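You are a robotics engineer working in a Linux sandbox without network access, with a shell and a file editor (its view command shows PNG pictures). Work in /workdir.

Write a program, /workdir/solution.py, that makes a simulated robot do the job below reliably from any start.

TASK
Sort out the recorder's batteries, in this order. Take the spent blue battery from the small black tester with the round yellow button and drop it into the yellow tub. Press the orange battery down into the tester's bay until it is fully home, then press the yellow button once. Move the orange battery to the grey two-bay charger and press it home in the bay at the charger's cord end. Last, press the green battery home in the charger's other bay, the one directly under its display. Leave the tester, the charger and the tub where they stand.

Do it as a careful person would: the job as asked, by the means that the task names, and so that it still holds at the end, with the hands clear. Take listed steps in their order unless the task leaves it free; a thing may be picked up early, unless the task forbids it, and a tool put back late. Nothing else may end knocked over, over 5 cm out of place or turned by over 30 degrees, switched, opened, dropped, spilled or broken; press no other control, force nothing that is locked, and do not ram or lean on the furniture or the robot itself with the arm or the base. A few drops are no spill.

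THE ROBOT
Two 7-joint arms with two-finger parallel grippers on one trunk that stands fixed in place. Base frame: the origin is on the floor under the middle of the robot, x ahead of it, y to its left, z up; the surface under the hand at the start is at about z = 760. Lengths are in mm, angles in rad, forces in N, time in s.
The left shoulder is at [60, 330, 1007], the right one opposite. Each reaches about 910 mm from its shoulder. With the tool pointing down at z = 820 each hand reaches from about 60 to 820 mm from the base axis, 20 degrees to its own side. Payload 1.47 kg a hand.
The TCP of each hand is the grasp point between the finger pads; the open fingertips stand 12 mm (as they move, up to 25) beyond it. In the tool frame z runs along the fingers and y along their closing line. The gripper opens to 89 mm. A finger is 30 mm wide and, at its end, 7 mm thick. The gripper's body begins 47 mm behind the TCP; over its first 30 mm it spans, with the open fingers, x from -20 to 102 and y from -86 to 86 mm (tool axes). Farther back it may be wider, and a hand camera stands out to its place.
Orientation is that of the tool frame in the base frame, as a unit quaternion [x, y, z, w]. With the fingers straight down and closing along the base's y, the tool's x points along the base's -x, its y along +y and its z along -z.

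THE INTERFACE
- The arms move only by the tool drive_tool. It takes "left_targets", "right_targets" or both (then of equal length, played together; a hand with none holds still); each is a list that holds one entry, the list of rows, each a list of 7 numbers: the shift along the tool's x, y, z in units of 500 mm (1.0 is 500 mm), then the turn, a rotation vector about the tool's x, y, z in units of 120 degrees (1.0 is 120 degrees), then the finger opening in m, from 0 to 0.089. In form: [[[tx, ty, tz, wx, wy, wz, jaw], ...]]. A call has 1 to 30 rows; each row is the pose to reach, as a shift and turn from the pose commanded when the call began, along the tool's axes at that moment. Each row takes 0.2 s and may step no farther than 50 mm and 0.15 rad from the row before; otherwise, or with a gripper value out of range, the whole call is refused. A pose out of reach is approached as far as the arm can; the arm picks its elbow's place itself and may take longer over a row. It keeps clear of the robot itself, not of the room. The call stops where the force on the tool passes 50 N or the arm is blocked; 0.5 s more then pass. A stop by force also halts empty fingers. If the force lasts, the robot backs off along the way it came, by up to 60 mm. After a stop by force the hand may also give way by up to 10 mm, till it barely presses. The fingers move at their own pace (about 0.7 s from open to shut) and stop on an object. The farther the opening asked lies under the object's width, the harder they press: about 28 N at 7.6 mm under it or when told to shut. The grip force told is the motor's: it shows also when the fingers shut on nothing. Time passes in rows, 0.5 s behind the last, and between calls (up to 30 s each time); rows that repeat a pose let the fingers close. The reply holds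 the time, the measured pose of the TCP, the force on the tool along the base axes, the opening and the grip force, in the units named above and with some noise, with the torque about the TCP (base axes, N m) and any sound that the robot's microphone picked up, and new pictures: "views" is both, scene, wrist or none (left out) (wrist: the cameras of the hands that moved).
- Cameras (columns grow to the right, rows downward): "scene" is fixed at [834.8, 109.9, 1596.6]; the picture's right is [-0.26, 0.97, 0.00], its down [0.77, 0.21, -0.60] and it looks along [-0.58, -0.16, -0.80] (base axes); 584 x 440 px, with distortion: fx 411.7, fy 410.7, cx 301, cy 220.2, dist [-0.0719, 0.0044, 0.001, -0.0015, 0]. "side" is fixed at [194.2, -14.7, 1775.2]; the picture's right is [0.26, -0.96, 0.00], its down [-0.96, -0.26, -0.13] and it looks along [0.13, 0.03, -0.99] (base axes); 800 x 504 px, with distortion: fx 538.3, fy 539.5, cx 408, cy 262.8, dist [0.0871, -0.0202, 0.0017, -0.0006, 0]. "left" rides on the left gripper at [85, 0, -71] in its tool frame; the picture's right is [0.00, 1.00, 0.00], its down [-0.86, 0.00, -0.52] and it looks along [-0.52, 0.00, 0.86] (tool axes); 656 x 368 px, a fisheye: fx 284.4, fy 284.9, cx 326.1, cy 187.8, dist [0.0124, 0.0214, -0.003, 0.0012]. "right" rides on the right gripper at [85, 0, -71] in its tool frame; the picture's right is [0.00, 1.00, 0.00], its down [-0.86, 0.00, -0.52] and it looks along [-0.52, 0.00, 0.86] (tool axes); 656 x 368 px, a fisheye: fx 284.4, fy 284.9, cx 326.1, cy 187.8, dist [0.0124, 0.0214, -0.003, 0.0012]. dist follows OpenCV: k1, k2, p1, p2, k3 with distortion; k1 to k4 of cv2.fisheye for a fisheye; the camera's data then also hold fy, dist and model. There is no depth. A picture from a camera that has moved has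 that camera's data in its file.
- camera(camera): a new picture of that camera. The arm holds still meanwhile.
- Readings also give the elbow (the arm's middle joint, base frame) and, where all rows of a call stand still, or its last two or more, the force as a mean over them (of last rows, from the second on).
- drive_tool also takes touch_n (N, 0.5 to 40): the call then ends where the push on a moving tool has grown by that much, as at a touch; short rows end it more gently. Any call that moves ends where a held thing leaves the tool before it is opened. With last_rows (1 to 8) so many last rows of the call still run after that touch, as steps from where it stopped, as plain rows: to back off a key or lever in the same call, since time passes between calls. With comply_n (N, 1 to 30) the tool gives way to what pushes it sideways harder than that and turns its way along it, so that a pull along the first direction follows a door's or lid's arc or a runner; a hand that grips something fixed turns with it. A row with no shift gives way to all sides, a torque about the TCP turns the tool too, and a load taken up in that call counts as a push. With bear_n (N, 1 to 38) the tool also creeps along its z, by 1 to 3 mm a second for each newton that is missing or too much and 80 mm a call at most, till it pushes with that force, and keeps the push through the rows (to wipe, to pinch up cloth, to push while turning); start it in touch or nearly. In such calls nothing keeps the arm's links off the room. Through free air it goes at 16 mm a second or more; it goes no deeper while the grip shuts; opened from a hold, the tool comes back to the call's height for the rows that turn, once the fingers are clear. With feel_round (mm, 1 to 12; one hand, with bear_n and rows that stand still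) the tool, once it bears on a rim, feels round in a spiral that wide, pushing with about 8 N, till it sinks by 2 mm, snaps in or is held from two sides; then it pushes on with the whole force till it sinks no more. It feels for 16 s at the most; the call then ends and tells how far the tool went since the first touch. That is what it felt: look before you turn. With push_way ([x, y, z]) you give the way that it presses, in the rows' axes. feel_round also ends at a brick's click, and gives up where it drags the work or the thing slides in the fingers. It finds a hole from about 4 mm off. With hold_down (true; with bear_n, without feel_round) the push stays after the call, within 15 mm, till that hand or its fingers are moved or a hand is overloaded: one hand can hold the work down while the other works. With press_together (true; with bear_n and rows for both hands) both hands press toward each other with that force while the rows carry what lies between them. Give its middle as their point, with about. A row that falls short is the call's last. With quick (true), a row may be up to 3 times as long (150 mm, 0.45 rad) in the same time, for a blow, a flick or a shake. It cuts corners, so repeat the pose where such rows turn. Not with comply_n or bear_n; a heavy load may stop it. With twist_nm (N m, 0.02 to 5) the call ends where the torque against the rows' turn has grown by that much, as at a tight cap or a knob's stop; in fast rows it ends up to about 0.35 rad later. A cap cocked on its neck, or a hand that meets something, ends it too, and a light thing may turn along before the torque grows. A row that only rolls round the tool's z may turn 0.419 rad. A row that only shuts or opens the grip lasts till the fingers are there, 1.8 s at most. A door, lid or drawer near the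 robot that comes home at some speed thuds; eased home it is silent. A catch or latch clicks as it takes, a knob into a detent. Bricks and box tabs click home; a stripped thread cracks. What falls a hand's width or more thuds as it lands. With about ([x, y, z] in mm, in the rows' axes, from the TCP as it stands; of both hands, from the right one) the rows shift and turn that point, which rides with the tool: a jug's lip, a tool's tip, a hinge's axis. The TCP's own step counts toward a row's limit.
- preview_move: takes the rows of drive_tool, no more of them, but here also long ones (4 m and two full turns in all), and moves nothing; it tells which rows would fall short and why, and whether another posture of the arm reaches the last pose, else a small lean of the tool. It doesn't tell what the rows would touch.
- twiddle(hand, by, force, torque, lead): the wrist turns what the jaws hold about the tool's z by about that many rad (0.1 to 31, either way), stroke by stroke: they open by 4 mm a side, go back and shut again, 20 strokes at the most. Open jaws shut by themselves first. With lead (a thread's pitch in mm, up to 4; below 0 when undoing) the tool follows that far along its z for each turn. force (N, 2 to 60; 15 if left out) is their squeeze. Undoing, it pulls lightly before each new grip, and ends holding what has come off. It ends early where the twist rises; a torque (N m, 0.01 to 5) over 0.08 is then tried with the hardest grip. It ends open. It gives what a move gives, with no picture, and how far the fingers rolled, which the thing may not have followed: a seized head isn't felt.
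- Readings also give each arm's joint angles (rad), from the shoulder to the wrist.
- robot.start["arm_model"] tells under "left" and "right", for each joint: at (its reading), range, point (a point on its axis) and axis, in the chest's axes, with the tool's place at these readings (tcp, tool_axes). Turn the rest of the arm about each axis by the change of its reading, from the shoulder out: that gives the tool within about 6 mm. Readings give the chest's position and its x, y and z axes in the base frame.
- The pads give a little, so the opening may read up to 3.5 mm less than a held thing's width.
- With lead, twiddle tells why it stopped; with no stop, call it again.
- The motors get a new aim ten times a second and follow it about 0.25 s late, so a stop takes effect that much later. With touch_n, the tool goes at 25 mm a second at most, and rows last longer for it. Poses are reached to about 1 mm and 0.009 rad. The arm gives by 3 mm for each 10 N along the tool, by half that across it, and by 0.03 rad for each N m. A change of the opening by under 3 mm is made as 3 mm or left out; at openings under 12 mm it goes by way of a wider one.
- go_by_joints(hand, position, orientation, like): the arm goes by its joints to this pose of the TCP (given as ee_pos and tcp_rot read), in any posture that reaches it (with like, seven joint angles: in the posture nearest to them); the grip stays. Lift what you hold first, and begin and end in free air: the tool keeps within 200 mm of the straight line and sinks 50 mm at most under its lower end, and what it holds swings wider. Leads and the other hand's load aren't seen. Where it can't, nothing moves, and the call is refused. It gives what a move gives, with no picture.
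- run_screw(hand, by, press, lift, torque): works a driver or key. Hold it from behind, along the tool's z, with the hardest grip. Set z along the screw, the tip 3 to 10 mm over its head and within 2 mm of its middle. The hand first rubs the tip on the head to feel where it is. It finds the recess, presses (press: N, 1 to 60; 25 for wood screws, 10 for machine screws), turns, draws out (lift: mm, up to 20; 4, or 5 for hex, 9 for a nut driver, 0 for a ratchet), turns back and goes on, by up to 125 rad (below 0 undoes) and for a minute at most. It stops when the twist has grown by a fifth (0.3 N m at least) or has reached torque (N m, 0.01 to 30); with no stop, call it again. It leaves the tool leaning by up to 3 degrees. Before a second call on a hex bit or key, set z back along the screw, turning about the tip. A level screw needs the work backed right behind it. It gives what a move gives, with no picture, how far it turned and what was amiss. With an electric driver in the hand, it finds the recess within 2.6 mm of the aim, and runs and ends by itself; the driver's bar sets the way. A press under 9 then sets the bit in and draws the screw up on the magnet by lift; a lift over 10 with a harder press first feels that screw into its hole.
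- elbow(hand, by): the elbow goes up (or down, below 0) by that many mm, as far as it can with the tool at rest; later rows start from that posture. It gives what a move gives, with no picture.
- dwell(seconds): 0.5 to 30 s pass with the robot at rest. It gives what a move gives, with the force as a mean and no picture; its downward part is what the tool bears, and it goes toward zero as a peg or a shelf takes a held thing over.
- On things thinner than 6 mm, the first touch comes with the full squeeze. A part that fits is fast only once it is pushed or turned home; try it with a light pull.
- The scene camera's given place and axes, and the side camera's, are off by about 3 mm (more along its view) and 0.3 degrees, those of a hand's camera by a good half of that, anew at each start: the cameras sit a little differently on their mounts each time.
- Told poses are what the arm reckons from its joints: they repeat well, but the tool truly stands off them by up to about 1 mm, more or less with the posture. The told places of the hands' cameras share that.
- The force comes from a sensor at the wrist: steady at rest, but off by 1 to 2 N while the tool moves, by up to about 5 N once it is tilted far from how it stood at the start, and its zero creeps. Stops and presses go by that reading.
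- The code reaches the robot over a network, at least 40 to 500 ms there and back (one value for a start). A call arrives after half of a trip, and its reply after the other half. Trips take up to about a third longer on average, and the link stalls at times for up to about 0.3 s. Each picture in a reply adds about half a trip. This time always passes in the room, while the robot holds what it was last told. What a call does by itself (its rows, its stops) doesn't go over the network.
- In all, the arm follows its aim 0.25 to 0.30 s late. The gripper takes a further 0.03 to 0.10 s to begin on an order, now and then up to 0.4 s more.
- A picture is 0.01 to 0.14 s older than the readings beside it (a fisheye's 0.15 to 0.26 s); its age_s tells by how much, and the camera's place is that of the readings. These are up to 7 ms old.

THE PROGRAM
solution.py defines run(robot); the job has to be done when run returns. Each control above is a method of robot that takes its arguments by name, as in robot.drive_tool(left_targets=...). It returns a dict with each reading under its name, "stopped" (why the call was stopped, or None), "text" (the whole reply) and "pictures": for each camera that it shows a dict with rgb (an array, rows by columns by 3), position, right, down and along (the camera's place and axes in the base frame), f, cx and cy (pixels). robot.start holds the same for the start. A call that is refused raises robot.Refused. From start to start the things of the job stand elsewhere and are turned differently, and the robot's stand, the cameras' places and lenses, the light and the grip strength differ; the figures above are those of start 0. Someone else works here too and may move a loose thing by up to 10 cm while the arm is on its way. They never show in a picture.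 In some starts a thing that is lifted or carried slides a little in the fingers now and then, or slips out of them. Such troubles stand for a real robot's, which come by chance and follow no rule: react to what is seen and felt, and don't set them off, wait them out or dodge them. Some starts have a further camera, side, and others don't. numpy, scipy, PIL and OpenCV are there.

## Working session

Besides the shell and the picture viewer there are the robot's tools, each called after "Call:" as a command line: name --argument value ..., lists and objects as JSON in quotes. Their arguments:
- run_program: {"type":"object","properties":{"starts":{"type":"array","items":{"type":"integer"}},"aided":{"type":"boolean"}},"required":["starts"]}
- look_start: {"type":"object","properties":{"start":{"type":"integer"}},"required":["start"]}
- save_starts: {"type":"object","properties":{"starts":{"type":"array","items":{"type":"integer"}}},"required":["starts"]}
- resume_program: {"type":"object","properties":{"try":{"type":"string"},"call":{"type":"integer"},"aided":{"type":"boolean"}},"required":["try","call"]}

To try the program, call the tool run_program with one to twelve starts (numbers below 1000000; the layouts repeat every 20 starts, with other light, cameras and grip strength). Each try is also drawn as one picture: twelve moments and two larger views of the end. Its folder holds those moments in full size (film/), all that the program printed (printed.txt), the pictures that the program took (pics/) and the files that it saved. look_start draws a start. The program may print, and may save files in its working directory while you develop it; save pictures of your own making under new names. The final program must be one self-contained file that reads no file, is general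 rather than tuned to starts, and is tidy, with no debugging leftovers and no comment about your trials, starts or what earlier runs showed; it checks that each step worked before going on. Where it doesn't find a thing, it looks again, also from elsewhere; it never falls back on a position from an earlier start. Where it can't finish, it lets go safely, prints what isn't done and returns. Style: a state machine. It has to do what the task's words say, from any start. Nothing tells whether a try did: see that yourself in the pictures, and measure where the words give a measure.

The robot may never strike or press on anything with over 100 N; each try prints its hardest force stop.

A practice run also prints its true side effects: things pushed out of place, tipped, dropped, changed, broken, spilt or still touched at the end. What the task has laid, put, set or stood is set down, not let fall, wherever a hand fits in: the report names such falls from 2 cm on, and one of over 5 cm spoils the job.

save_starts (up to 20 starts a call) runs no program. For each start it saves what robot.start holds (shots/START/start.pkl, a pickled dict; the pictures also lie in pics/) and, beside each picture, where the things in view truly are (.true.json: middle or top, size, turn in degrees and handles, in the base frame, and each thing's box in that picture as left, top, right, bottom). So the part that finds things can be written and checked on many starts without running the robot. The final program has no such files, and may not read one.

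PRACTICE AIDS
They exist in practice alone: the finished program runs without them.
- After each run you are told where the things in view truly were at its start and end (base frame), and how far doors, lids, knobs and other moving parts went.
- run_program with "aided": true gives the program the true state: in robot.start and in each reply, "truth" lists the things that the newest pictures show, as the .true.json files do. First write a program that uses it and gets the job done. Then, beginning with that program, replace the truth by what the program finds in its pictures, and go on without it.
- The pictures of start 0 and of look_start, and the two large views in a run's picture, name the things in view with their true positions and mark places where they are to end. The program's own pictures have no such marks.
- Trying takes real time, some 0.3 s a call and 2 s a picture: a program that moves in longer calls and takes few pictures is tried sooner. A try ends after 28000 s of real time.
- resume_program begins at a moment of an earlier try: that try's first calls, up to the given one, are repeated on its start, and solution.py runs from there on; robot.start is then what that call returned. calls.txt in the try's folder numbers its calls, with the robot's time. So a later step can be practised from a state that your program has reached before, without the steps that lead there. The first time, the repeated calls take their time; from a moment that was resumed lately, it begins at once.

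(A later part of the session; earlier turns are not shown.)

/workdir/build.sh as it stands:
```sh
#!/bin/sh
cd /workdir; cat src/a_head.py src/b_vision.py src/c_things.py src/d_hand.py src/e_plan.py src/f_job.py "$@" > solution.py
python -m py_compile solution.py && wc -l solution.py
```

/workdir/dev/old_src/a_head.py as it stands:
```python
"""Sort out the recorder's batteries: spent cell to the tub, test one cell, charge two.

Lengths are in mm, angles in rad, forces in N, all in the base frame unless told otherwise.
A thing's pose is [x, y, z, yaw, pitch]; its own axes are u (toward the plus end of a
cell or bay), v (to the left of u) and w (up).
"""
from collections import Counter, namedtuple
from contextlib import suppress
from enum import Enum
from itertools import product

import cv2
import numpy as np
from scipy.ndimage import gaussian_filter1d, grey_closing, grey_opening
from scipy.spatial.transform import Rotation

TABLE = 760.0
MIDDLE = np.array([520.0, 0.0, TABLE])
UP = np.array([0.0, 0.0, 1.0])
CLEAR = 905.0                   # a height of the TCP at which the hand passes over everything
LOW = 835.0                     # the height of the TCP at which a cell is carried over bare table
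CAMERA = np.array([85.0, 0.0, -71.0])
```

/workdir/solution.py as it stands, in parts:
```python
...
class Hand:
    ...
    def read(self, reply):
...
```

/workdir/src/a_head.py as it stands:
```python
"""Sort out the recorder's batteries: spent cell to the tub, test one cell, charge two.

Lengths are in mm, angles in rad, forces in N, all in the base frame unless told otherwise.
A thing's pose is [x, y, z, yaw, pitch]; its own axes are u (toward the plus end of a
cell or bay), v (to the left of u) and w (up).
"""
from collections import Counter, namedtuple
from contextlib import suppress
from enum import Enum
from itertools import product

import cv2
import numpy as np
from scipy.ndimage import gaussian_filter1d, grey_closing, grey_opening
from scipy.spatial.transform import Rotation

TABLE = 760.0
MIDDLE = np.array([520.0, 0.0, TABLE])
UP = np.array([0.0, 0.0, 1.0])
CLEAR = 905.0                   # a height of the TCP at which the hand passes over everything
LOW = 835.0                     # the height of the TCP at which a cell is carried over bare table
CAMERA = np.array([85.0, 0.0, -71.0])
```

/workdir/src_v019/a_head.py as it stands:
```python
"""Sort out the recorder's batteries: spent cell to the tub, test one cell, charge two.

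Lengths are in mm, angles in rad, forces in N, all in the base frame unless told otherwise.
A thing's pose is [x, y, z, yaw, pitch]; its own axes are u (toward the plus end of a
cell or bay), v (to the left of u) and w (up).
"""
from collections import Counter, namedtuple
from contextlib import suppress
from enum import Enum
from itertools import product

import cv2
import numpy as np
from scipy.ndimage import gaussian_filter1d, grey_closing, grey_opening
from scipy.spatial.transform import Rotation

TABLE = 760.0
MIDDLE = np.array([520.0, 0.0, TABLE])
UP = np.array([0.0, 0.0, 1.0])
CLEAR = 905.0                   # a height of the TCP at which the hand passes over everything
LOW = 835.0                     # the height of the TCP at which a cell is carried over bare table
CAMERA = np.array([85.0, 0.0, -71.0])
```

```bash
cd /workdir && cat src/e_plan.py; sed -n 1,220p src/f_job.py
```

```text
# ---------------------------------------------------------------- keeping clear

class Hold(namedtuple('Hold', 'offset turn width')):
    """How a cell sits in the fingers: its middle in tool axes, its yaw less the heading."""

    @property
    def squeeze(self):
        """The opening to ask for: a full grip, but no farther, as the tips sink when they close."""
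        return self.width - 11 if self.width > 25 else 0.0

    def stance(self, pose, lean=0.0):
        """The stance that has the cell at this pose."""
        stance = Stance(pose[:3], pose[3] - self.turn, lean)
        return stance.shifted(-stance.axes @ self.offset)

    def pose(self, stance):
        return np.r_[stance.placed(self.offset), stance.heading + self.turn, 0.0]


Grip = namedtuple('Grip', 'cost stance hold opening resting direct')
FINGER = ((0, 7), (10, 8.5), (20, 10), (30, 12), (41, 17.5), (50, 24), (61, 34), (77, 42))
BODY = np.array([*product(range(-20, 111, 10), range(-38, 39, 19), [-47]),
                 *product((-40, 40), (-55, 0, 55), [-80])])


def finger_points(opening, margin=0.0, profile=FINGER):
    """Points on both fingers, in tool axes."""
    return np.array([(x, sign * (opening / 2 + share * (thickness + margin)), fingertip(opening) - rise)
                     for (rise, thickness), x, sign, share
                     in product(profile, np.linspace(-15 - margin, 15 + margin, 4), (-1, 1), (0.2, 1))])


def bare_wood(view):
    red, green, blue = np.moveaxis(cv2.blur(view.rgb, (3, 3)) + 8, -1, 0)
    wood = (red > 1.31 * green) & (red > green + 10) & (green < 2.6 * blue + 0.6 * (red - green))
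    return cv2.erode(wood.astype(np.float32), np.ones((3, 3)))


class Table:
    """Where the job's things are, and which room the latest pictures show to be empty."""

    def __init__(self):
        self.poses, self.clearings = {}, []

    def spot(self, thing, view, centre, half=110.0):
        """Look for a thing at and round a pose, and note where it is if it is there."""
        for seen in sightings(thing, view, centre, half, [centre]):
            if seen.score >= thing.sure[0] and seen.support >= thing.sure[1]:
                self.poses[thing] = seen.pose
                return True
        return False

    def settle(self, cell, pose):
        """Note a cell as level with its lower end, or with the table or a bay if it lies there."""
        z = pose[2] - cell.length / 2 * abs(np.sin(pose[4]))
        z = z - 1 if z > TABLE + cell.radius + 4 else TABLE + cell.radius
        for device in (TESTER, CHARGER):
            for bay in device.bays:
                seat = device.seat(self.poses[device], bay)
                if np.linalg.norm(pose[:2] - seat[:2]) < 4 and abs(np.sin(pose[3] - seat[3])) < 0.12:
                    z = seat[2]
        self.poses[cell] = np.r_[pose[:2], z, pose[3], 0.0]

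    def note(self, view):
        """Take in what a picture shows of the bare table and of the things that stand on it."""
        self.clearings.append((view, bare_wood(view)))
        for thing in (TUB, TESTER, CHARGER):
            if thing in self.poses and view.grain(self.poses[thing][:3]) < 1.2:
                self.spot(thing, view, self.poses[thing])

    def top(self, points, margin, cell):
        """The height of the known things under these points, apart from one cell."""
        top = np.full(len(points), TABLE)
        for thing, pose in self.poses.items():
            if thing is not cell:
                u, v, _ = ((points - pose[:3]) @ axes_of(pose)).T
                top = np.maximum(top, thing.top(pose, u, v, margin))
        return top

    def crowding(self, stance, opening, cell):
        """How far the hand reaches into known things, and how much unseen room it takes.

        A point is surely in empty room if some picture shows bare wood behind it.
        """
        clash = 0.0
        for part, gap in ((finger_points(opening), 0.0), (BODY, 6.0)):
            points = stance.placed(part)
            clash += np.maximum(self.top(points, 2.5, cell) + gap - points[:, 2], 0).sum()
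        points = stance.placed(np.vstack([finger_points(opening, 3.0), BODY]))
        top, empty = self.top(points, 6.0, cell), np.zeros(len(points))
        for view, wood in self.clearings:
            empty = np.fmax(empty, view.sample(points[None], wood)[0])
        unseen = (1 - empty) * np.clip((TABLE + 95 - points[:, 2]) / 60, 0, 1) * (top < TABLE + 1)
        return clash, 1.2 * unseen.sum() + 0.6 * np.sum(top > points[:, 2])

    def low_way(self, path, opening, cell):
        """The path again, at heights that just clear what stands along it."""
        def clearing_height(stance):
            for z in np.arange(LOW, CLEAR - 15, 15):
                clash, doubt = self.crowding(stance.at_height(z - 12), opening + 14, cell)
                if clash < 3 and doubt < 2.5:
                    return z
            return CLEAR - 10

        heights = np.array([clearing_height(stance) for stance in path])
        heights[-1] = max(heights[-1], path[-1].position[2])
        rows = np.arange(len(path))
        heights = (heights - 15 * np.maximum(np.abs(rows[:, None] - rows) - 1, 0)).max(1)
        return [stance.at_height(z) for stance, z in zip(path, heights)]

    def grips(self, cell):
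        """Ways to take a cell, by its ends or by its sides, with what speaks against each."""
        pose, ends, sides = self.poses[cell], Cell.length, 2 * Cell.radius
        options = [(ends, *rest) for rest in product(
            (np.pi / 2, -np.pi / 2), (0, 0.2, -0.2, 0.4, -0.4, 0.6), (0, 6, -6, 11, -11), (62, 57))]
        options += [(sides, *rest) for rest in product((0, np.pi), [0], (0, 10, -10), (32, 22))]
        for width, turn, lean, slide, opening in options:
            wanted, slack = (1.7, 5.7) if width == ends else (4.0, 3.0)
            hold = Hold(np.array([slide, 0, fingertip(width) - wanted]), turn, width)
            stance = hold.stance(pose, lean)
            tips = stance.placed(np.vstack([finger_points(jaw, profile=FINGER[:1])
                                            for jaw in (opening, width)]))
            lack = (self.top(tips, 2.5, cell) + 0.3 - tips[:, 2]).max() / np.cos(lean)
            back = np.clip(lack, 0, 9)
            stance, hold = stance.backed(back), hold._replace(offset=hold.offset + back * UP)
            clash, doubt = self.crowding(stance, opening, cell)
            cost = (20 * clash + doubt + 2 * back + 30 * max(0.0, back - slack)
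                    + 8 * abs(lean) + 0.3 * abs(slide) + 2 * (opening < width + 9) + 3 * (turn < 0))
            yield Grip(cost, stance, hold, opening, lack > -1, width == ends and abs(slide) < 7)

    def suits(self, hold, cell, hand, seat):
        """Whether a hold brings the cell to this seat, its fingers off the cell in the next bay."""
        stance = hold.stance(seat)
        return hand.reaches(stance) and all(
            np.linalg.norm(stance.position[:2] - pose[:2]) > 19 for thing, pose in self.poses.items()
            if isinstance(thing, Cell) and thing is not cell)

    def best_grip(self, cell, hand, seat, barred):
        """The best grip in reach. One that cannot bring the cell to `seat` costs a regrip."""
        best = None
        for grip in sorted(self.grips(cell), key=lambda grip: grip.cost):
            if best and best.cost <= grip.cost:
                break
            direct = seat is None or grip.direct and self.suits(grip.hold, cell, hand, seat)
            cost = grip.cost + 30 * (not direct) + 25 * sum(
                abs(wrap(grip.stance.heading - stance.heading)) < 0.5
                and abs(grip.stance.lean - stance.lean) < 0.3 for stance in barred)
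            if (not best or cost < best.cost) and all(
                    hand.reaches(grip.stance.backed(back)) for back in (0, 120)):
                best = grip._replace(cost=cost, direct=direct)
        if not best:
            raise OutOfReach(f'the {cell.name} is out of reach')
        return best

    def free_place(self, cell, hand, toward):
        """A bare place to lay the held cell, turned so that it is easy to take by its ends."""
        places = []
        for x, y in product(np.arange(380, 681, 20), np.arange(-300, 301, 20)):
            point = np.array([x, y, TABLE + Cell.radius])
            yaw = hand.bearing(point) + hand.hold.turn - wrap(hand.hold.turn - np.pi / 2) / 2
            pose = np.r_[point, yaw, 0]
            regrip = Hold(fingertip(Cell.length) * UP, np.pi / 2, Cell.length).stance(pose)
            cost = sum(np.linalg.norm(point[:2] - end[:2]) for end in (hand.position, toward)) / 80
            for stance, opening in ((hand.hold.stance(pose), 10), (regrip, 45), (regrip, 85)):
                clash, doubt = self.crowding(stance.backed(2), opening, cell)
                cost += 20 * clash + doubt
            places.append((cost, pose))
        for _, pose in sorted(places, key=lambda place: place[0]):
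            if hand.reaches(hand.hold.stance(pose)):
                return pose
        raise OutOfReach('there is no free place in reach')


# ---------------------------------------------------------------- the job

State = Enum('State', 'STRAIGHTEN SURVEY CALIBRATE BEGIN_STEP FIND_CELL AIM GRASP SET_ASIDE DROP '
                      'CHECK_TUB INSERT PRESS_HOME PRESS_KEY FINAL_CHECK RECOVER GIVE_UP DONE')
Step = namedtuple('Step', 'cell goal bay words')
STEPS = (Step(BLUE, TUB, None, 'drop the blue battery into the tub'),
         Step(ORANGE, TESTER, 'bay', 'press the orange battery home in the tester'),
         Step(None, TESTER, None, 'press the yellow button once'),
         Step(ORANGE, CHARGER, 'cord bay', 'press the orange battery home at the cord end'),
         Step(GREEN, CHARGER, 'display bay', 'press the green battery home under the display'))
LOOKOUTS = [np.array([x, y, TABLE]) for x, y in product((380, 660), (-300, 0, 300))]
BAY_SHIFTS = (0, 0.9, -0.9, 0.3, -0.3, 1.6, -1.6, 0, 2.4, -2.4)
MOST_VISITS = 16


class Job:
    """The state machine. Each state is a method that returns the next state."""

    def __init__(self, robot):
        self.robot, self.table = robot, Table()
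        self.hands = [Hand(robot, 'right'), Hand(robot, 'left')]
        self.hand = self.hands[0]
        self.fixed_cameras = [Camera(robot, name) for name in ('scene', 'side')
                              if name in robot.start['pictures']]
        cameras = self.fixed_cameras + [hand.camera for hand in self.hands]
        self.first_views = [camera.first_view for camera in cameras]
        self.todo, self.visits = list(STEPS), Counter()
        self.view = self.grip = None
        self.barred, self.dropped = [], False
        self.aims = self.insertions = self.presses = self.clicks_before = self.rechecks = 0

    def run(self):
        state = State.STRAIGHTEN
        while state is not State.DONE:
            self.visits[state] += 1
            if self.visits[state] > MOST_VISITS:
                state = State.GIVE_UP
            try:
                state = getattr(self, state.name.lower())()
            except (Trouble, self.robot.Refused) as trouble:
                print(f'{state.name}: {trouble}')
                if isinstance(trouble, Slipped):
                    self.table.poses[self.step.cell] = np.r_[self.hand.position[:2], TABLE + 8, 0, 0]
                if isinstance(trouble, Lost) and self.visits[State.RECOVER] > 2:
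                    state = State.GIVE_UP
                elif isinstance(trouble, OutOfReach) and state is not State.STRAIGHTEN:
                    state = State.STRAIGHTEN
                else:
                    state = State.RECOVER

    @property
    def step(self):
        return self.todo[0]

    @property
    def clicks(self):
        return sum(hand.clicks for hand in self.hands)

    def seat(self, step):
        return step.goal.seat(self.table.poses[step.goal], step.bay) if step.bay else None

    def is_in_bay(self, step):
        pose, seat = self.table.poses[step.cell], self.seat(step)
        return np.linalg.norm(pose[:2] - seat[:2]) < 4 and abs(wrap(pose[3] - seat[3])) < 0.12

    def step_done(self):
        self.todo.pop(0)
        self.visits.clear()
        return State.BEGIN_STEP

    # ------------------------------------------------------------ looking and moving

    def use(self, hand):
        for other in self.hands:
            if other is not hand:
                other.park()
        self.hand = hand

    def use_nearest(self, *points):
        if not self.hand.hold:
            self.use(min(self.hands, key=lambda hand: max(map(hand.distance, points))
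                         - 40 * (hand is self.hand)))

    def look_over(self, point, z=CLEAR, lean=0.25):
        self.hand.travel(self.hand.easiest(lambda heading: looking_at(point, z, heading, lean)))
        self.view = self.hand.look()
        return self.view

    def fixed_views(self):
        return [camera.view() for camera in self.fixed_cameras]

    def outlooks(self, near):
        """Fresh pictures of the whole table, in batches, beginning near a point."""
        for point in [near] + sorted(LOOKOUTS, key=lambda point: np.linalg.norm(point - near)):
            try:
                self.use_nearest(point)
                yield [self.look_over(point, 990, 0.45)]
            except OutOfReach:
                pass
            if point is near:
                self.hand.park()
                yield self.fixed_views()

    def hints(self, thing):
        """Places where a thing may be: where it was last seen, then where pictures suggest."""
        def suggested(views):
            found = [seen for view in views for seen in sightings(thing, view, MIDDLE, 450)]
            found.sort(key=lambda seen: -seen.score * seen.support)
            places = []
            for seen in found:
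                if seen.score * seen.support > 0.3 and all(
                        np.linalg.norm(seen.pose[:2] - place[:2]) > 60 for place in places):
                    places.append(seen.pose)
            return places

        near = self.table.poses.get(thing)
        hints = suggested(self.first_views)[:1] if near is None else [near]
        yield from hints
        for views in self.outlooks(np.r_[hints[0][:2], TABLE] if hints else MIDDLE):
            yield from suggested(views)[:2]

    def locate(self, thing, *partners):
        """Find a thing from close above, with the hand that also suits these other places."""
        for hint in self.hints(thing):
            try:
                self.use_nearest(hint, *partners)
                if self.table.spot(thing, self.look_over(hint), hint):
                    return self.table.poses[thing]
            except OutOfReach:
                pass
        raise Lost(f'the {thing.name} is not to be seen')

    def carry(self, goal):
        """Carry the held cell over a stance, no higher than the things on the way ask for."""
        hand = self.hand
        hand.rise(LOW)
        way = self.table.low_way(hand.line(goal, 15), hand.width, self.step.cell)
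        if way[0].position[2] > hand.position[2] + 15:
            hand.rise(way[0].position[2])
        elif way[0].position[2] < hand.position[2] - 15:
            hand.move(hand.stance.at_height(way[0].position[2]), 20)
        hand.follow([stance.at_height(low.position[2])
                     for stance, low in zip(hand.line(goal, 15, len(way)), way)])

    def sees_goal(self):
        """Look at the step's goal. Tells whether it stands where it was believed to."""
        goal = self.step.goal
        believed, self.view = self.table.poses[goal], self.hand.look()
        if not self.table.spot(goal, self.view, believed):
            self.locate(goal)
        moved = self.table.poses[goal] - believed
        return np.linalg.norm(moved[:2]) < 12 and (goal is TUB or abs(wrap(moved[3])) < 0.2)

    def measure_hold(self):
        """Note where the cell truly sits in the fingers, in case it has slid.

        The picture only shows a shift across its line of sight; a large one counts as downward.
        """
        hand, cell, taken = self.hand, self.step.cell, self.grip.hold
        expected = taken.pose(hand.stance)
        slope = (CAMERA - taken.offset)[0] / (CAMERA - taken.offset)[2]
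        best = 0.55
        for sunk in (0, 3, -3, 6, 9):
            found = fit(cell, [self.view], expected - np.r_[0, 0, sunk, 0, 0],
                        (1.0, 1.5, 3, 0.03, 0.03), (4, 2.5, 1.5))
            x, y, z = hand.stance.axes.T @ (found.pose - expected)[:3]
            across = x - z * slope
            merit = found.support * min(1, likeness(cell, self.view, found.pose)) - 0.03 * abs(across)
            if merit > best:
                best, x = merit, np.clip(0.6 * across, -2.0, 1.2)
                hand.hold = taken._replace(offset=taken.offset + [x, y, (x - across) / slope])

    def lay_down(self):
        """Set the held cell down on a bare part of the table."""
        hand, cell = self.hand, self.step.cell
        pose = self.table.free_place(cell, hand, self.table.poses[self.step.goal])
        stance = hand.hold.stance(pose)
        self.carry(stance)
        hand.feel(stance.backed(-3), 3.0, 14)
        self.table.poses[cell] = pose
        hand.release(hand.width + 10)
        hand.rise(CLEAR)

    # ------------------------------------------------------------ the states

    def straighten(self):
        for hand in sorted(self.hands, key=lambda hand: hand is not self.hand):
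            hand.straighten()
        return State.RECOVER if self.table.poses else State.SURVEY

    def survey(self):
        for thing in (CHARGER, TESTER, TUB):
            if thing not in self.table.poses:
                self.locate(thing)
        self.table.poses[BLUE] = TESTER.seat(self.table.poses[TESTER], 'bay')
        return State.CALIBRATE

    def calibrate(self):
        """Find how a hand's camera sits on its mount, by looking at the charger from all round."""
        waiting = [hand for hand in self.hands if hand.camera.mount is None]
        if not waiting:
            return State.BEGIN_STEP
        self.use(self.hand if self.hand in waiting else waiting[0])
        hand, pose, views, points = self.hand, self.table.poses[CHARGER], [], []
        for turn, z, lean in ((-1.6, 870, 0.1), (0, 930, 0.25), (1.6, 870, 0.1), (0, 870, 0)):
            turn += 0.25 * np.sin(2 * self.visits[State.CALIBRATE])
            stance = looking_at(pose, z, hand.bearing(pose) + turn, lean)
            if hand.reaches(stance):
                hand.travel(stance)
                view = hand.look()
                if self.table.spot(CHARGER, view, pose, 30):
                    views.append(view)
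                    points.append(self.table.poses[CHARGER][:3])
        if len(views) >= 3:
            mount, disagreement = mount_from(views, points, TABLE + CHARGER.height)
            if disagreement < 0.9 + 0.1 * self.visits[State.CALIBRATE]:
                hand.camera.mount = mount
                return State.CALIBRATE
```

```bash
cd /workdir && sed -n 221,440p src/f_job.py; cat st.sh
```

```text
        self.locate(CHARGER)
        return State.CALIBRATE

    def begin_step(self):
        if not self.todo:
            return State.FINAL_CHECK
        self.barred = []
        return State.FIND_CELL if self.step.cell else State.PRESS_KEY

    def find_cell(self):
        step, table = self.step, self.table
        try:
            pose = self.locate(step.cell, table.poses[step.goal])
        except Lost:
            if step.goal is TUB and self.dropped:
                return self.step_done()
            raise
        table.clearings, self.aims = [], 0
        table.note(self.view)
        table.settle(step.cell, pose)
        for other in (BLUE, ORANGE, GREEN):
            if other is not step.cell and table.spot(other, self.view, pose):
                table.settle(other, table.poses[other])
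        if step.goal is TUB and np.linalg.norm(pose[:2] - table.poses[TUB][:2]) < 35:
            return self.step_done()
        return State.PRESS_HOME if step.bay and self.is_in_bay(step) else State.AIM

    def aim(self):
        """Choose a grip, go over it and look again, till the choice stands."""
        hand, cell, table = self.hand, self.step.cell, self.table
        if not self.aims:
            for view in self.fixed_views():
                table.note(view)
        self.grip = table.best_grip(cell, hand, self.seat(self.step), self.barred)
        ready = self.grip.stance.backed(110)
        if self.aims and (self.aims > 2 or np.abs(ready.axes - hand.axes).max() < 0.08):
            return State.GRASP
        self.aims += 1
        hand.travel(ready)
        believed, view = table.poses[cell], hand.look()
        table.note(view)
        found = fit(cell, [self.view, view], believed, (5, 5, 6, 0.15, 0.05), (5, 2.5, 1.5))
        if found.support >= 0.7 and likeness(cell, view, found.pose) >= 0.2:
            table.settle(cell, found.pose)
        elif table.spot(cell, view, believed, 30):
            table.settle(cell, table.poses[cell])
        elif found.support < 0.4 or likeness(cell, view, found.pose) < 0.2:
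            return State.FIND_CELL
        self.visits[State.AIM] -= 1
        return State.AIM

    def grasp(self):
        hand, grip = self.hand, self.grip
        if grip.cost > 200:
            self.barred.append(grip.stance)
            raise Trouble(f'there is no room for the fingers at the {self.step.cell.name}')
        hand.jaw = grip.opening
        hand.travel(grip.stance.backed(110))
        hand.feel(grip.stance.backed(-4 if grip.resting else 0), 4.0, 14)
        short = (grip.stance.position - hand.position) @ grip.stance.axes[:, 2]
        if short > 2.5:
            self.barred.append(grip.stance)
            raise Trouble('something is in the way of the fingers')
        hand.grip(grip.hold.squeeze)
        if not -4.5 < hand.width - grip.hold.width < 2:
            hand.grip(grip.opening)
            raise Trouble(f'the fingers missed the {self.step.cell.name}')
        short = (grip.stance.position - hand.position) @ grip.stance.axes[:, 2]
        hand.hold = grip.hold._replace(offset=grip.hold.offset + short * UP)
        self.grip, self.insertions = grip._replace(hold=hand.hold), 0
        hand.rise(LOW)
        return self.delivery()

    def delivery(self):
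        if self.step.goal is TUB:
            return State.DROP
        return State.INSERT if self.grip.direct else State.SET_ASIDE

    def set_aside(self):
        self.lay_down()
        self.barred = []
        return State.FIND_CELL

    def drop(self):
        hand = self.hand
        over = hand.easiest(lambda heading: Stance(np.r_[self.table.poses[TUB][:2], CLEAR], heading, 0))
        hand.travel(over)
        if not self.sees_goal():
            return State.DROP
        over = over._replace(position=np.r_[self.table.poses[TUB][:2], 885])
        hand.move(over)
        if hand.feel(over.at_height(840), 3.0, 3) and hand.position[2] > 850:
            raise Trouble('the battery does not go into the tub')
        hand.release(hand.width + 5)
        self.dropped, self.table.poses[BLUE] = True, np.r_[over.position[:2], TABLE + 11, 0, 0]
        hand.grip(30)
        hand.rise(CLEAR)
        return State.CHECK_TUB

    def check_tub(self):
        pose = self.locate(TUB)
        return self.step_done() if TUB.shows_blue(self.view, pose) else State.FIND_CELL

    def insert(self):
        """Lower the cell into its bay, trying a little farther along it where it meets the rim."""
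        hand, step = self.hand, self.step
        heading = hand.hold.stance(self.seat(step)).heading
        lookout = Stance(self.table.poses[step.goal][:3] + 65 * UP, heading, 0)
        lookout = lookout.shifted(-35 * lookout.axes[:, 0])
        askew = hand.width > Cell.length + 0.7 and self.visits[State.SET_ASIDE] < 2
        if askew or self.insertions >= 2 or not hand.reaches(lookout, 0.15):
            return State.SET_ASIDE
        self.carry(lookout)
        if hand.position[2] > lookout.position[2] + 3:
            hand.feel(lookout, 5.0, 3)
        if not self.sees_goal():
            return State.INSERT
        self.measure_hold()
        self.insertions += 1
        seat = self.seat(step)
        on_rim = hand.hold.stance(seat).backed(Cell.radius + Device.recess)
        sunk_in = on_rim.position[2] - 2.8 - max(0.0, hand.hold.offset[2] - self.grip.hold.offset[2])
        hand.move(on_rim.at_height(hand.position[2]), 20)
        for shift in BAY_SHIFTS:
            trial = on_rim.shifted(shift * axes_of(seat)[:, 0])
            if hand.feel(trial.backed(4), 4.0, 3):
                raise Trouble('something is in the way over the bay')
            hand.move(trial.backed(3.5))
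            hand.feel(trial.backed(-10), 2.5, 13.5)
            if hand.position[2] < sunk_in:
                self.table.poses[step.cell] = seat
                hand.release(hand.width + 6)
                hand.rise(CLEAR)
                return State.FIND_CELL
            hand.move(trial.backed(5))
        return State.INSERT

    def press_home(self):
        """Press on the cell with shut fingers; their height then tells whether it is home."""
        hand, seat = self.hand, self.seat(self.step)
        home = Stance(seat[:3] + (Cell.radius + fingertip(0)) * UP, seat[3] - np.pi / 2, 0)
        hand.jaw = 0
        hand.travel(home.backed(30))
        hand.move(home.backed(9))
        force = 18.0 if self.visits[State.PRESS_HOME] < 3 else 32.0
        hand.feel(home.backed(-24), force, 33)
        proud = hand.position[2] - home.position[2]
        hand.rise(CLEAR)
        if proud < -3.3:
            raise Trouble(f'the {self.step.cell.name} is not in its bay')
        return self.step_done() if proud < 2.8 else State.AIM

    def press_key(self):
        """Press the button with the fingertips' edge, a millimetre at a time till it clicks.

        It is pressed again only if there was neither a click nor a reading on the display.
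        """
        pose = self.locate(TESTER)
        if self.presses and (self.clicks > self.clicks_before or TESTER.shows_reading(self.view, pose)):
            return self.step_done()
        if self.presses == 3:
            return State.GIVE_UP
        key = np.r_[placed(pose, (*TESTER.key, 0))[:2], TABLE + TESTER.height]
        hand, down = self.hand, Stance(key, pose[3] - np.pi / 2, 0.15)
        down, hand.jaw = down.shifted(-down.axes @ [-14.5, 0, fingertip(0)]), 0
        hand.travel(down.backed(30))
        hand.move(down.backed(12))
        hand.move(down.backed(4))
        self.presses, self.clicks_before = self.presses + 1, self.clicks
        for _ in range(16):
            if self.clicks == self.clicks_before:
                hand.nudge(1)
        hand.nudge(1, -12, -24)
        return self.step_done() if self.clicks > self.clicks_before else State.PRESS_KEY

    def final_check(self):
        """See that both cells still lie in the charger, and take the hands away."""
        self.look_over(self.table.poses[CHARGER])
        self.table.note(self.view)
        for step in STEPS[-2:]:
            if not (self.table.spot(step.cell, self.view, self.seat(step), 30) and self.is_in_bay(step)):
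                self.todo.append(step)
        if self.todo:
            self.rechecks += 1
            return State.BEGIN_STEP if self.rechecks < 3 else State.GIVE_UP
        for hand in self.hands:
            hand.park()
        print('The job is done.' if self.clicks <= 1 else
              f'The batteries are in place, but the button clicked {self.clicks} times.')
        return State.DONE

    def recover(self):
        self.hand.rise(LOW if self.hand.hold else CLEAR)
        self.hand.wait(1.5)
        if any(hand.camera.mount is None for hand in self.hands):
            return State.SURVEY
        if not self.todo:
            return State.FINAL_CHECK
        if self.hand.hold:
            return self.delivery()
        if self.step.goal is TUB:
            return State.CHECK_TUB
        return State.FIND_CELL if self.step.cell else State.PRESS_KEY

    def give_up(self):
        for step in self.todo:
            print(f'Not done: {step.words}.')
        if self.hand.hold:
            with suppress(Trouble, self.robot.Refused):
                self.lay_down()
        for hand in self.hands:
            with suppress(Trouble, self.robot.Refused):
                hand.park()
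        return State.DONE


def run(robot):
    Job(robot).run()
#!/bin/sh
# state sequences with the usual stretches abbreviated
for d in "$@"; do echo "${d#runs/}: $(grep '^== ' $d/log.txt | awk '{printf "%s ", $2}' | sed 's/begin_step/|/g; s/find_cell/find/g; s/press_/p_/g; s/calibrate/cal/g; s/aim aim aim /aim aim /g; s/straighten survey cal cal cal |/S|/; s/ find aim aim grasp drop check_tub /T/; s/ find aim aim grasp insert find p_home /I/g; s/ p_key /K/; s/ final_check/F/') $(grep 'mount' $d/log.txt | awk '{printf "%s ", $NF}') clicks $(grep -o 'click' $d/log.txt | wc -l) ins $(grep -c ^INS $d/log.txt) $(grep -o 'FAULT no side' $d/log.txt)"; done
```

```bash
cd /workdir && ./st.sh runs/042_*; grep -n -E "^==|FAULT|slip" runs/042_start90/log.txt | head -60; for s in 88 89 91 92 93; do echo $s; grep -E "FAULT" runs/042_start$s/log.txt; done
```

```text
042_start88: S|T| find aim aim grasp recoverI|K| find aim aim grasp find aim aim grasp find aim aim grasp insert set_asideI|I|F  0.37 0.32  clicks 1 ins 3 FAULT no side
042_start89: S| find aim aim grasp drop recover check_tub find aim aim grasp drop recover check_tub find aim aim grasp recover check_tubT|I|K|I|I|F  0.38 0.38  clicks 1 ins 3 
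042_start90: S| find aim aim grasp drop recover check_tub find aim aim grasp drop recover check_tub find recover check_tub find give_up  0.23 0.26  clicks 0 ins 0 FAULT no side
042_start91: S| find aim aim grasp drop recover check_tub find aim aim grasp drop recover check_tub find aim aim grasp drop recover check_tubT|I|K|I|I|F  0.29 0.63  clicks 1 ins 3 FAULT no side
042_start92: S|T| find aim aim grasp find aim aim grasp insert set_aside recover find p_home aim aim grasp insert set_asideI|K| find aim aim grasp insert recoverI|I|F  0.32 0.24  clicks 1 ins 4 
042_start93: S| find aim aim grasp drop recover check_tub find aim aim grasp drop recover check_tubT| find aim aim grasp insert recoverI|K|I|I|F  0.27 0.37  clicks 1 ins 3 FAULT no side
1:FAULT no side camera
2:== straighten t=0 right todo=5
5:== survey t=4 right todo=5
24:== calibrate t=27 right todo=5
43:== calibrate t=57 right todo=5
64:== calibrate t=93 left todo=5
65:== begin_step t=93 left todo=5
66:== find_cell t=93 left todo=5
77:== aim t=103 right todo=5
85:== aim t=110 right todo=5
87:== grasp t=110 right todo=5
92:== drop t=124 right todo=5
94:FAULT slip at [ 519.1 -138.2  905.5]
96:== recover t=129 right todo=5
97:== check_tub t=132 right todo=5
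101:== find_cell t=136 right todo=5
110:== aim t=141 right todo=5
118:== aim t=148 right todo=5
120:== grasp t=148 right todo=5
125:== drop t=162 right todo=5
128:FAULT slip at [ 416.5 -128.8  904.7]
130:== recover t=170 right todo=5
131:== check_tub t=173 right todo=5
135:== find_cell t=177 right todo=5
163:== recover t=232 left todo=5
164:== check_tub t=238 left todo=5
169:== find_cell t=244 right todo=5
197:== give_up t=300 left todo=5
88
FAULT no side camera
FAULT slip at [452.2 -53.1 803.7]
FAULT rim release [10.7 -6.5  0. ]
FAULT rim release [-2.3  5.2  0. ]
89
FAULT slip at [358.7 -41.8 904.7]
FAULT slip at [520.4 -71.7 850.4]
FAULT slip at [519.9 -79.  830.7]
91
FAULT no side camera
FAULT slip at [ 519.6 -139.5  869.8]
FAULT slip at [ 320.3 -158.2  905.7]
FAULT slip at [ 344.1 -156.   904.8]
92
FAULT rim release [-0.8 -4.6  0. ]
FAULT slip at [ 483.3 -134.6  835.9]
FAULT slip at [ 500.8 -112.4  834.5]
93
FAULT no side camera
FAULT slip at [ 302.  -160.8  904.7]
FAULT slip at [ 360.4 -176.7  904.9]
FAULT slip at [ 371.5 -167.7  834.5]
```

View /workdir/runs/042_start90/film.png

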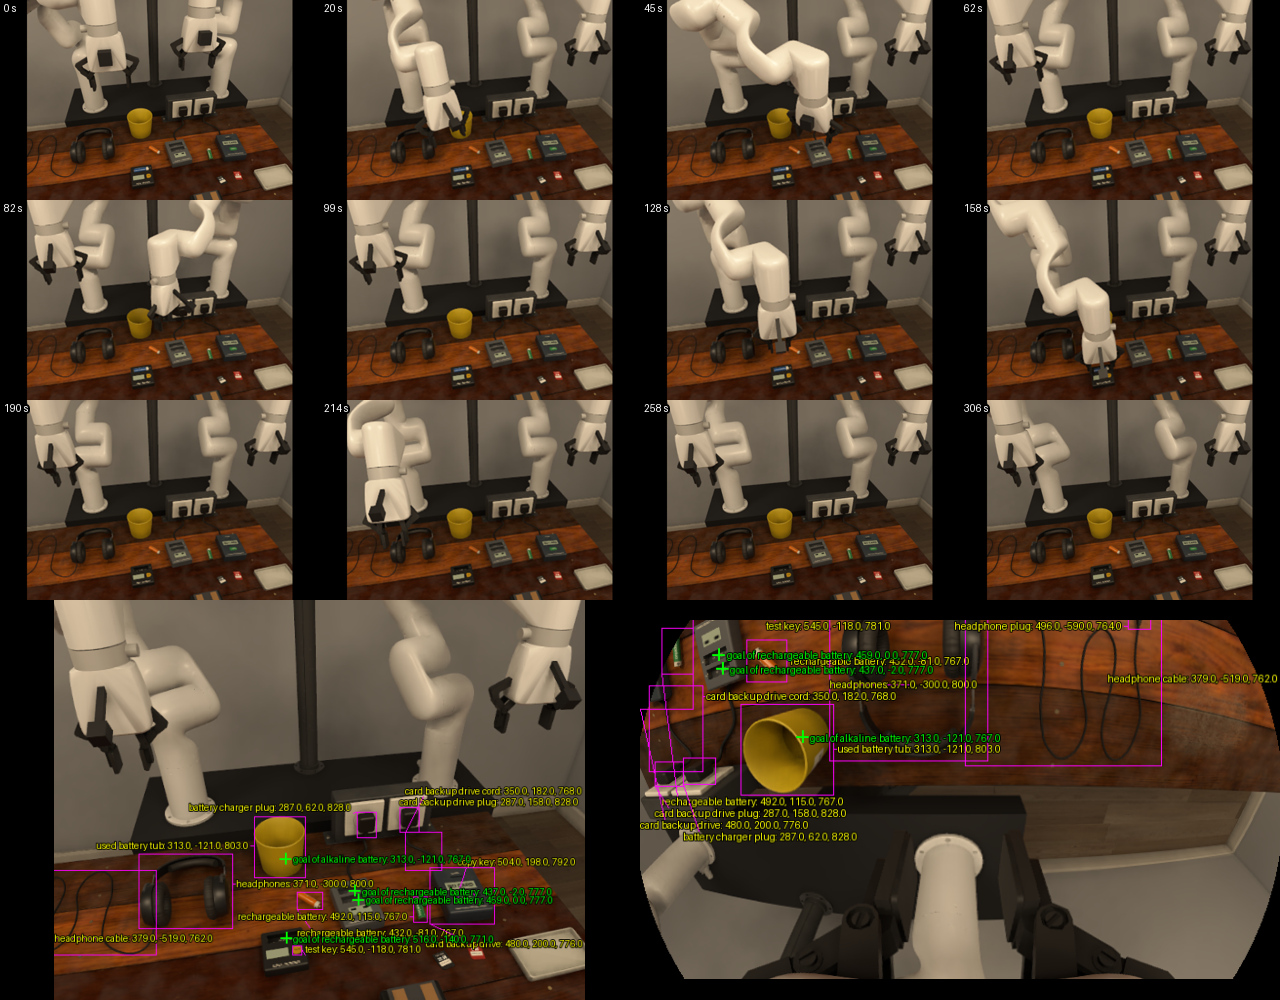

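```bash
cd /workdir && ./build.sh && python - <<'E'
import ast, re, collections
src = open('solution.py').read(); t = ast.parse(src)
defs = set()
for n in ast.walk(t):
    if isinstance(n,(ast.FunctionDef,ast.ClassDef)): defs.add(n.name)
    elif isinstance(n,ast.Name) and isinstance(n.ctx,ast.Store): defs.add(n.id)
    elif isinstance(n,ast.Attribute) and isinstance(n.ctx,ast.Store): defs.add(n.attr)
    elif isinstance(n,ast.arg): defs.add(n.arg)
    elif isinstance(n,(ast.Import,ast.ImportFrom)):
        for a in n.names: defs.add(a.asname or a.name)
loads = collections.Counter()
for n in ast.walk(t):
    if isinstance(n,ast.Name) and isinstance(n.ctx,ast.Load): loads[n.id]+=1
    elif isinstance(n,ast.Attribute) and isinstance(n.ctx,ast.Load): loads[n.attr]+=1
print('never read:', sorted(d for d in defs if not loads[d]))
print('max line', max(map(len, src.splitlines())))
print(re.findall(r'(?i).*(open\(|truth|debug|trial run|start \d|pickle|imwrite|imread).*', src))
E
grep -n "#" solution.py; cp solution.py /workdir/dev/solution_final_candidate.py; md5sum solution.py
```

```text
1374 solution.py
never read: ['_', '__init__', 'aim', 'begin_step', 'calibrate', 'check_tub', 'drop', 'final_check', 'find_cell', 'give_up', 'grasp', 'insert', 'press_home', 'press_key', 'recover', 'set_aside', 'survey']
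max line 105
[]
20:CLEAR = 905.0                   # a height of the TCP at which the hand passes over everything
21:LOW = 835.0                     # the height of the TCP at which a cell is carried over bare table
25:# ---------------------------------------------------------------- geometry
50:# ---------------------------------------------------------------- pictures
52:WHITE = np.array([0.1, 0.2])    # the tone of grey and white things in a balanced picture
129:# ---------------------------------------------------------------- fitting outlines
240:# ---------------------------------------------------------------- searching pictures
326:# ---------------------------------------------------------------- the things of the job
525:# ---------------------------------------------------------------- the hands
766:# ---------------------------------------------------------------- keeping clear
939:# ---------------------------------------------------------------- the job
1009:    # ------------------------------------------------------------ looking and moving
1122:    # ------------------------------------------------------------ the states
2decaaaca4555e4650bc0707255caeda  solution.py
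```

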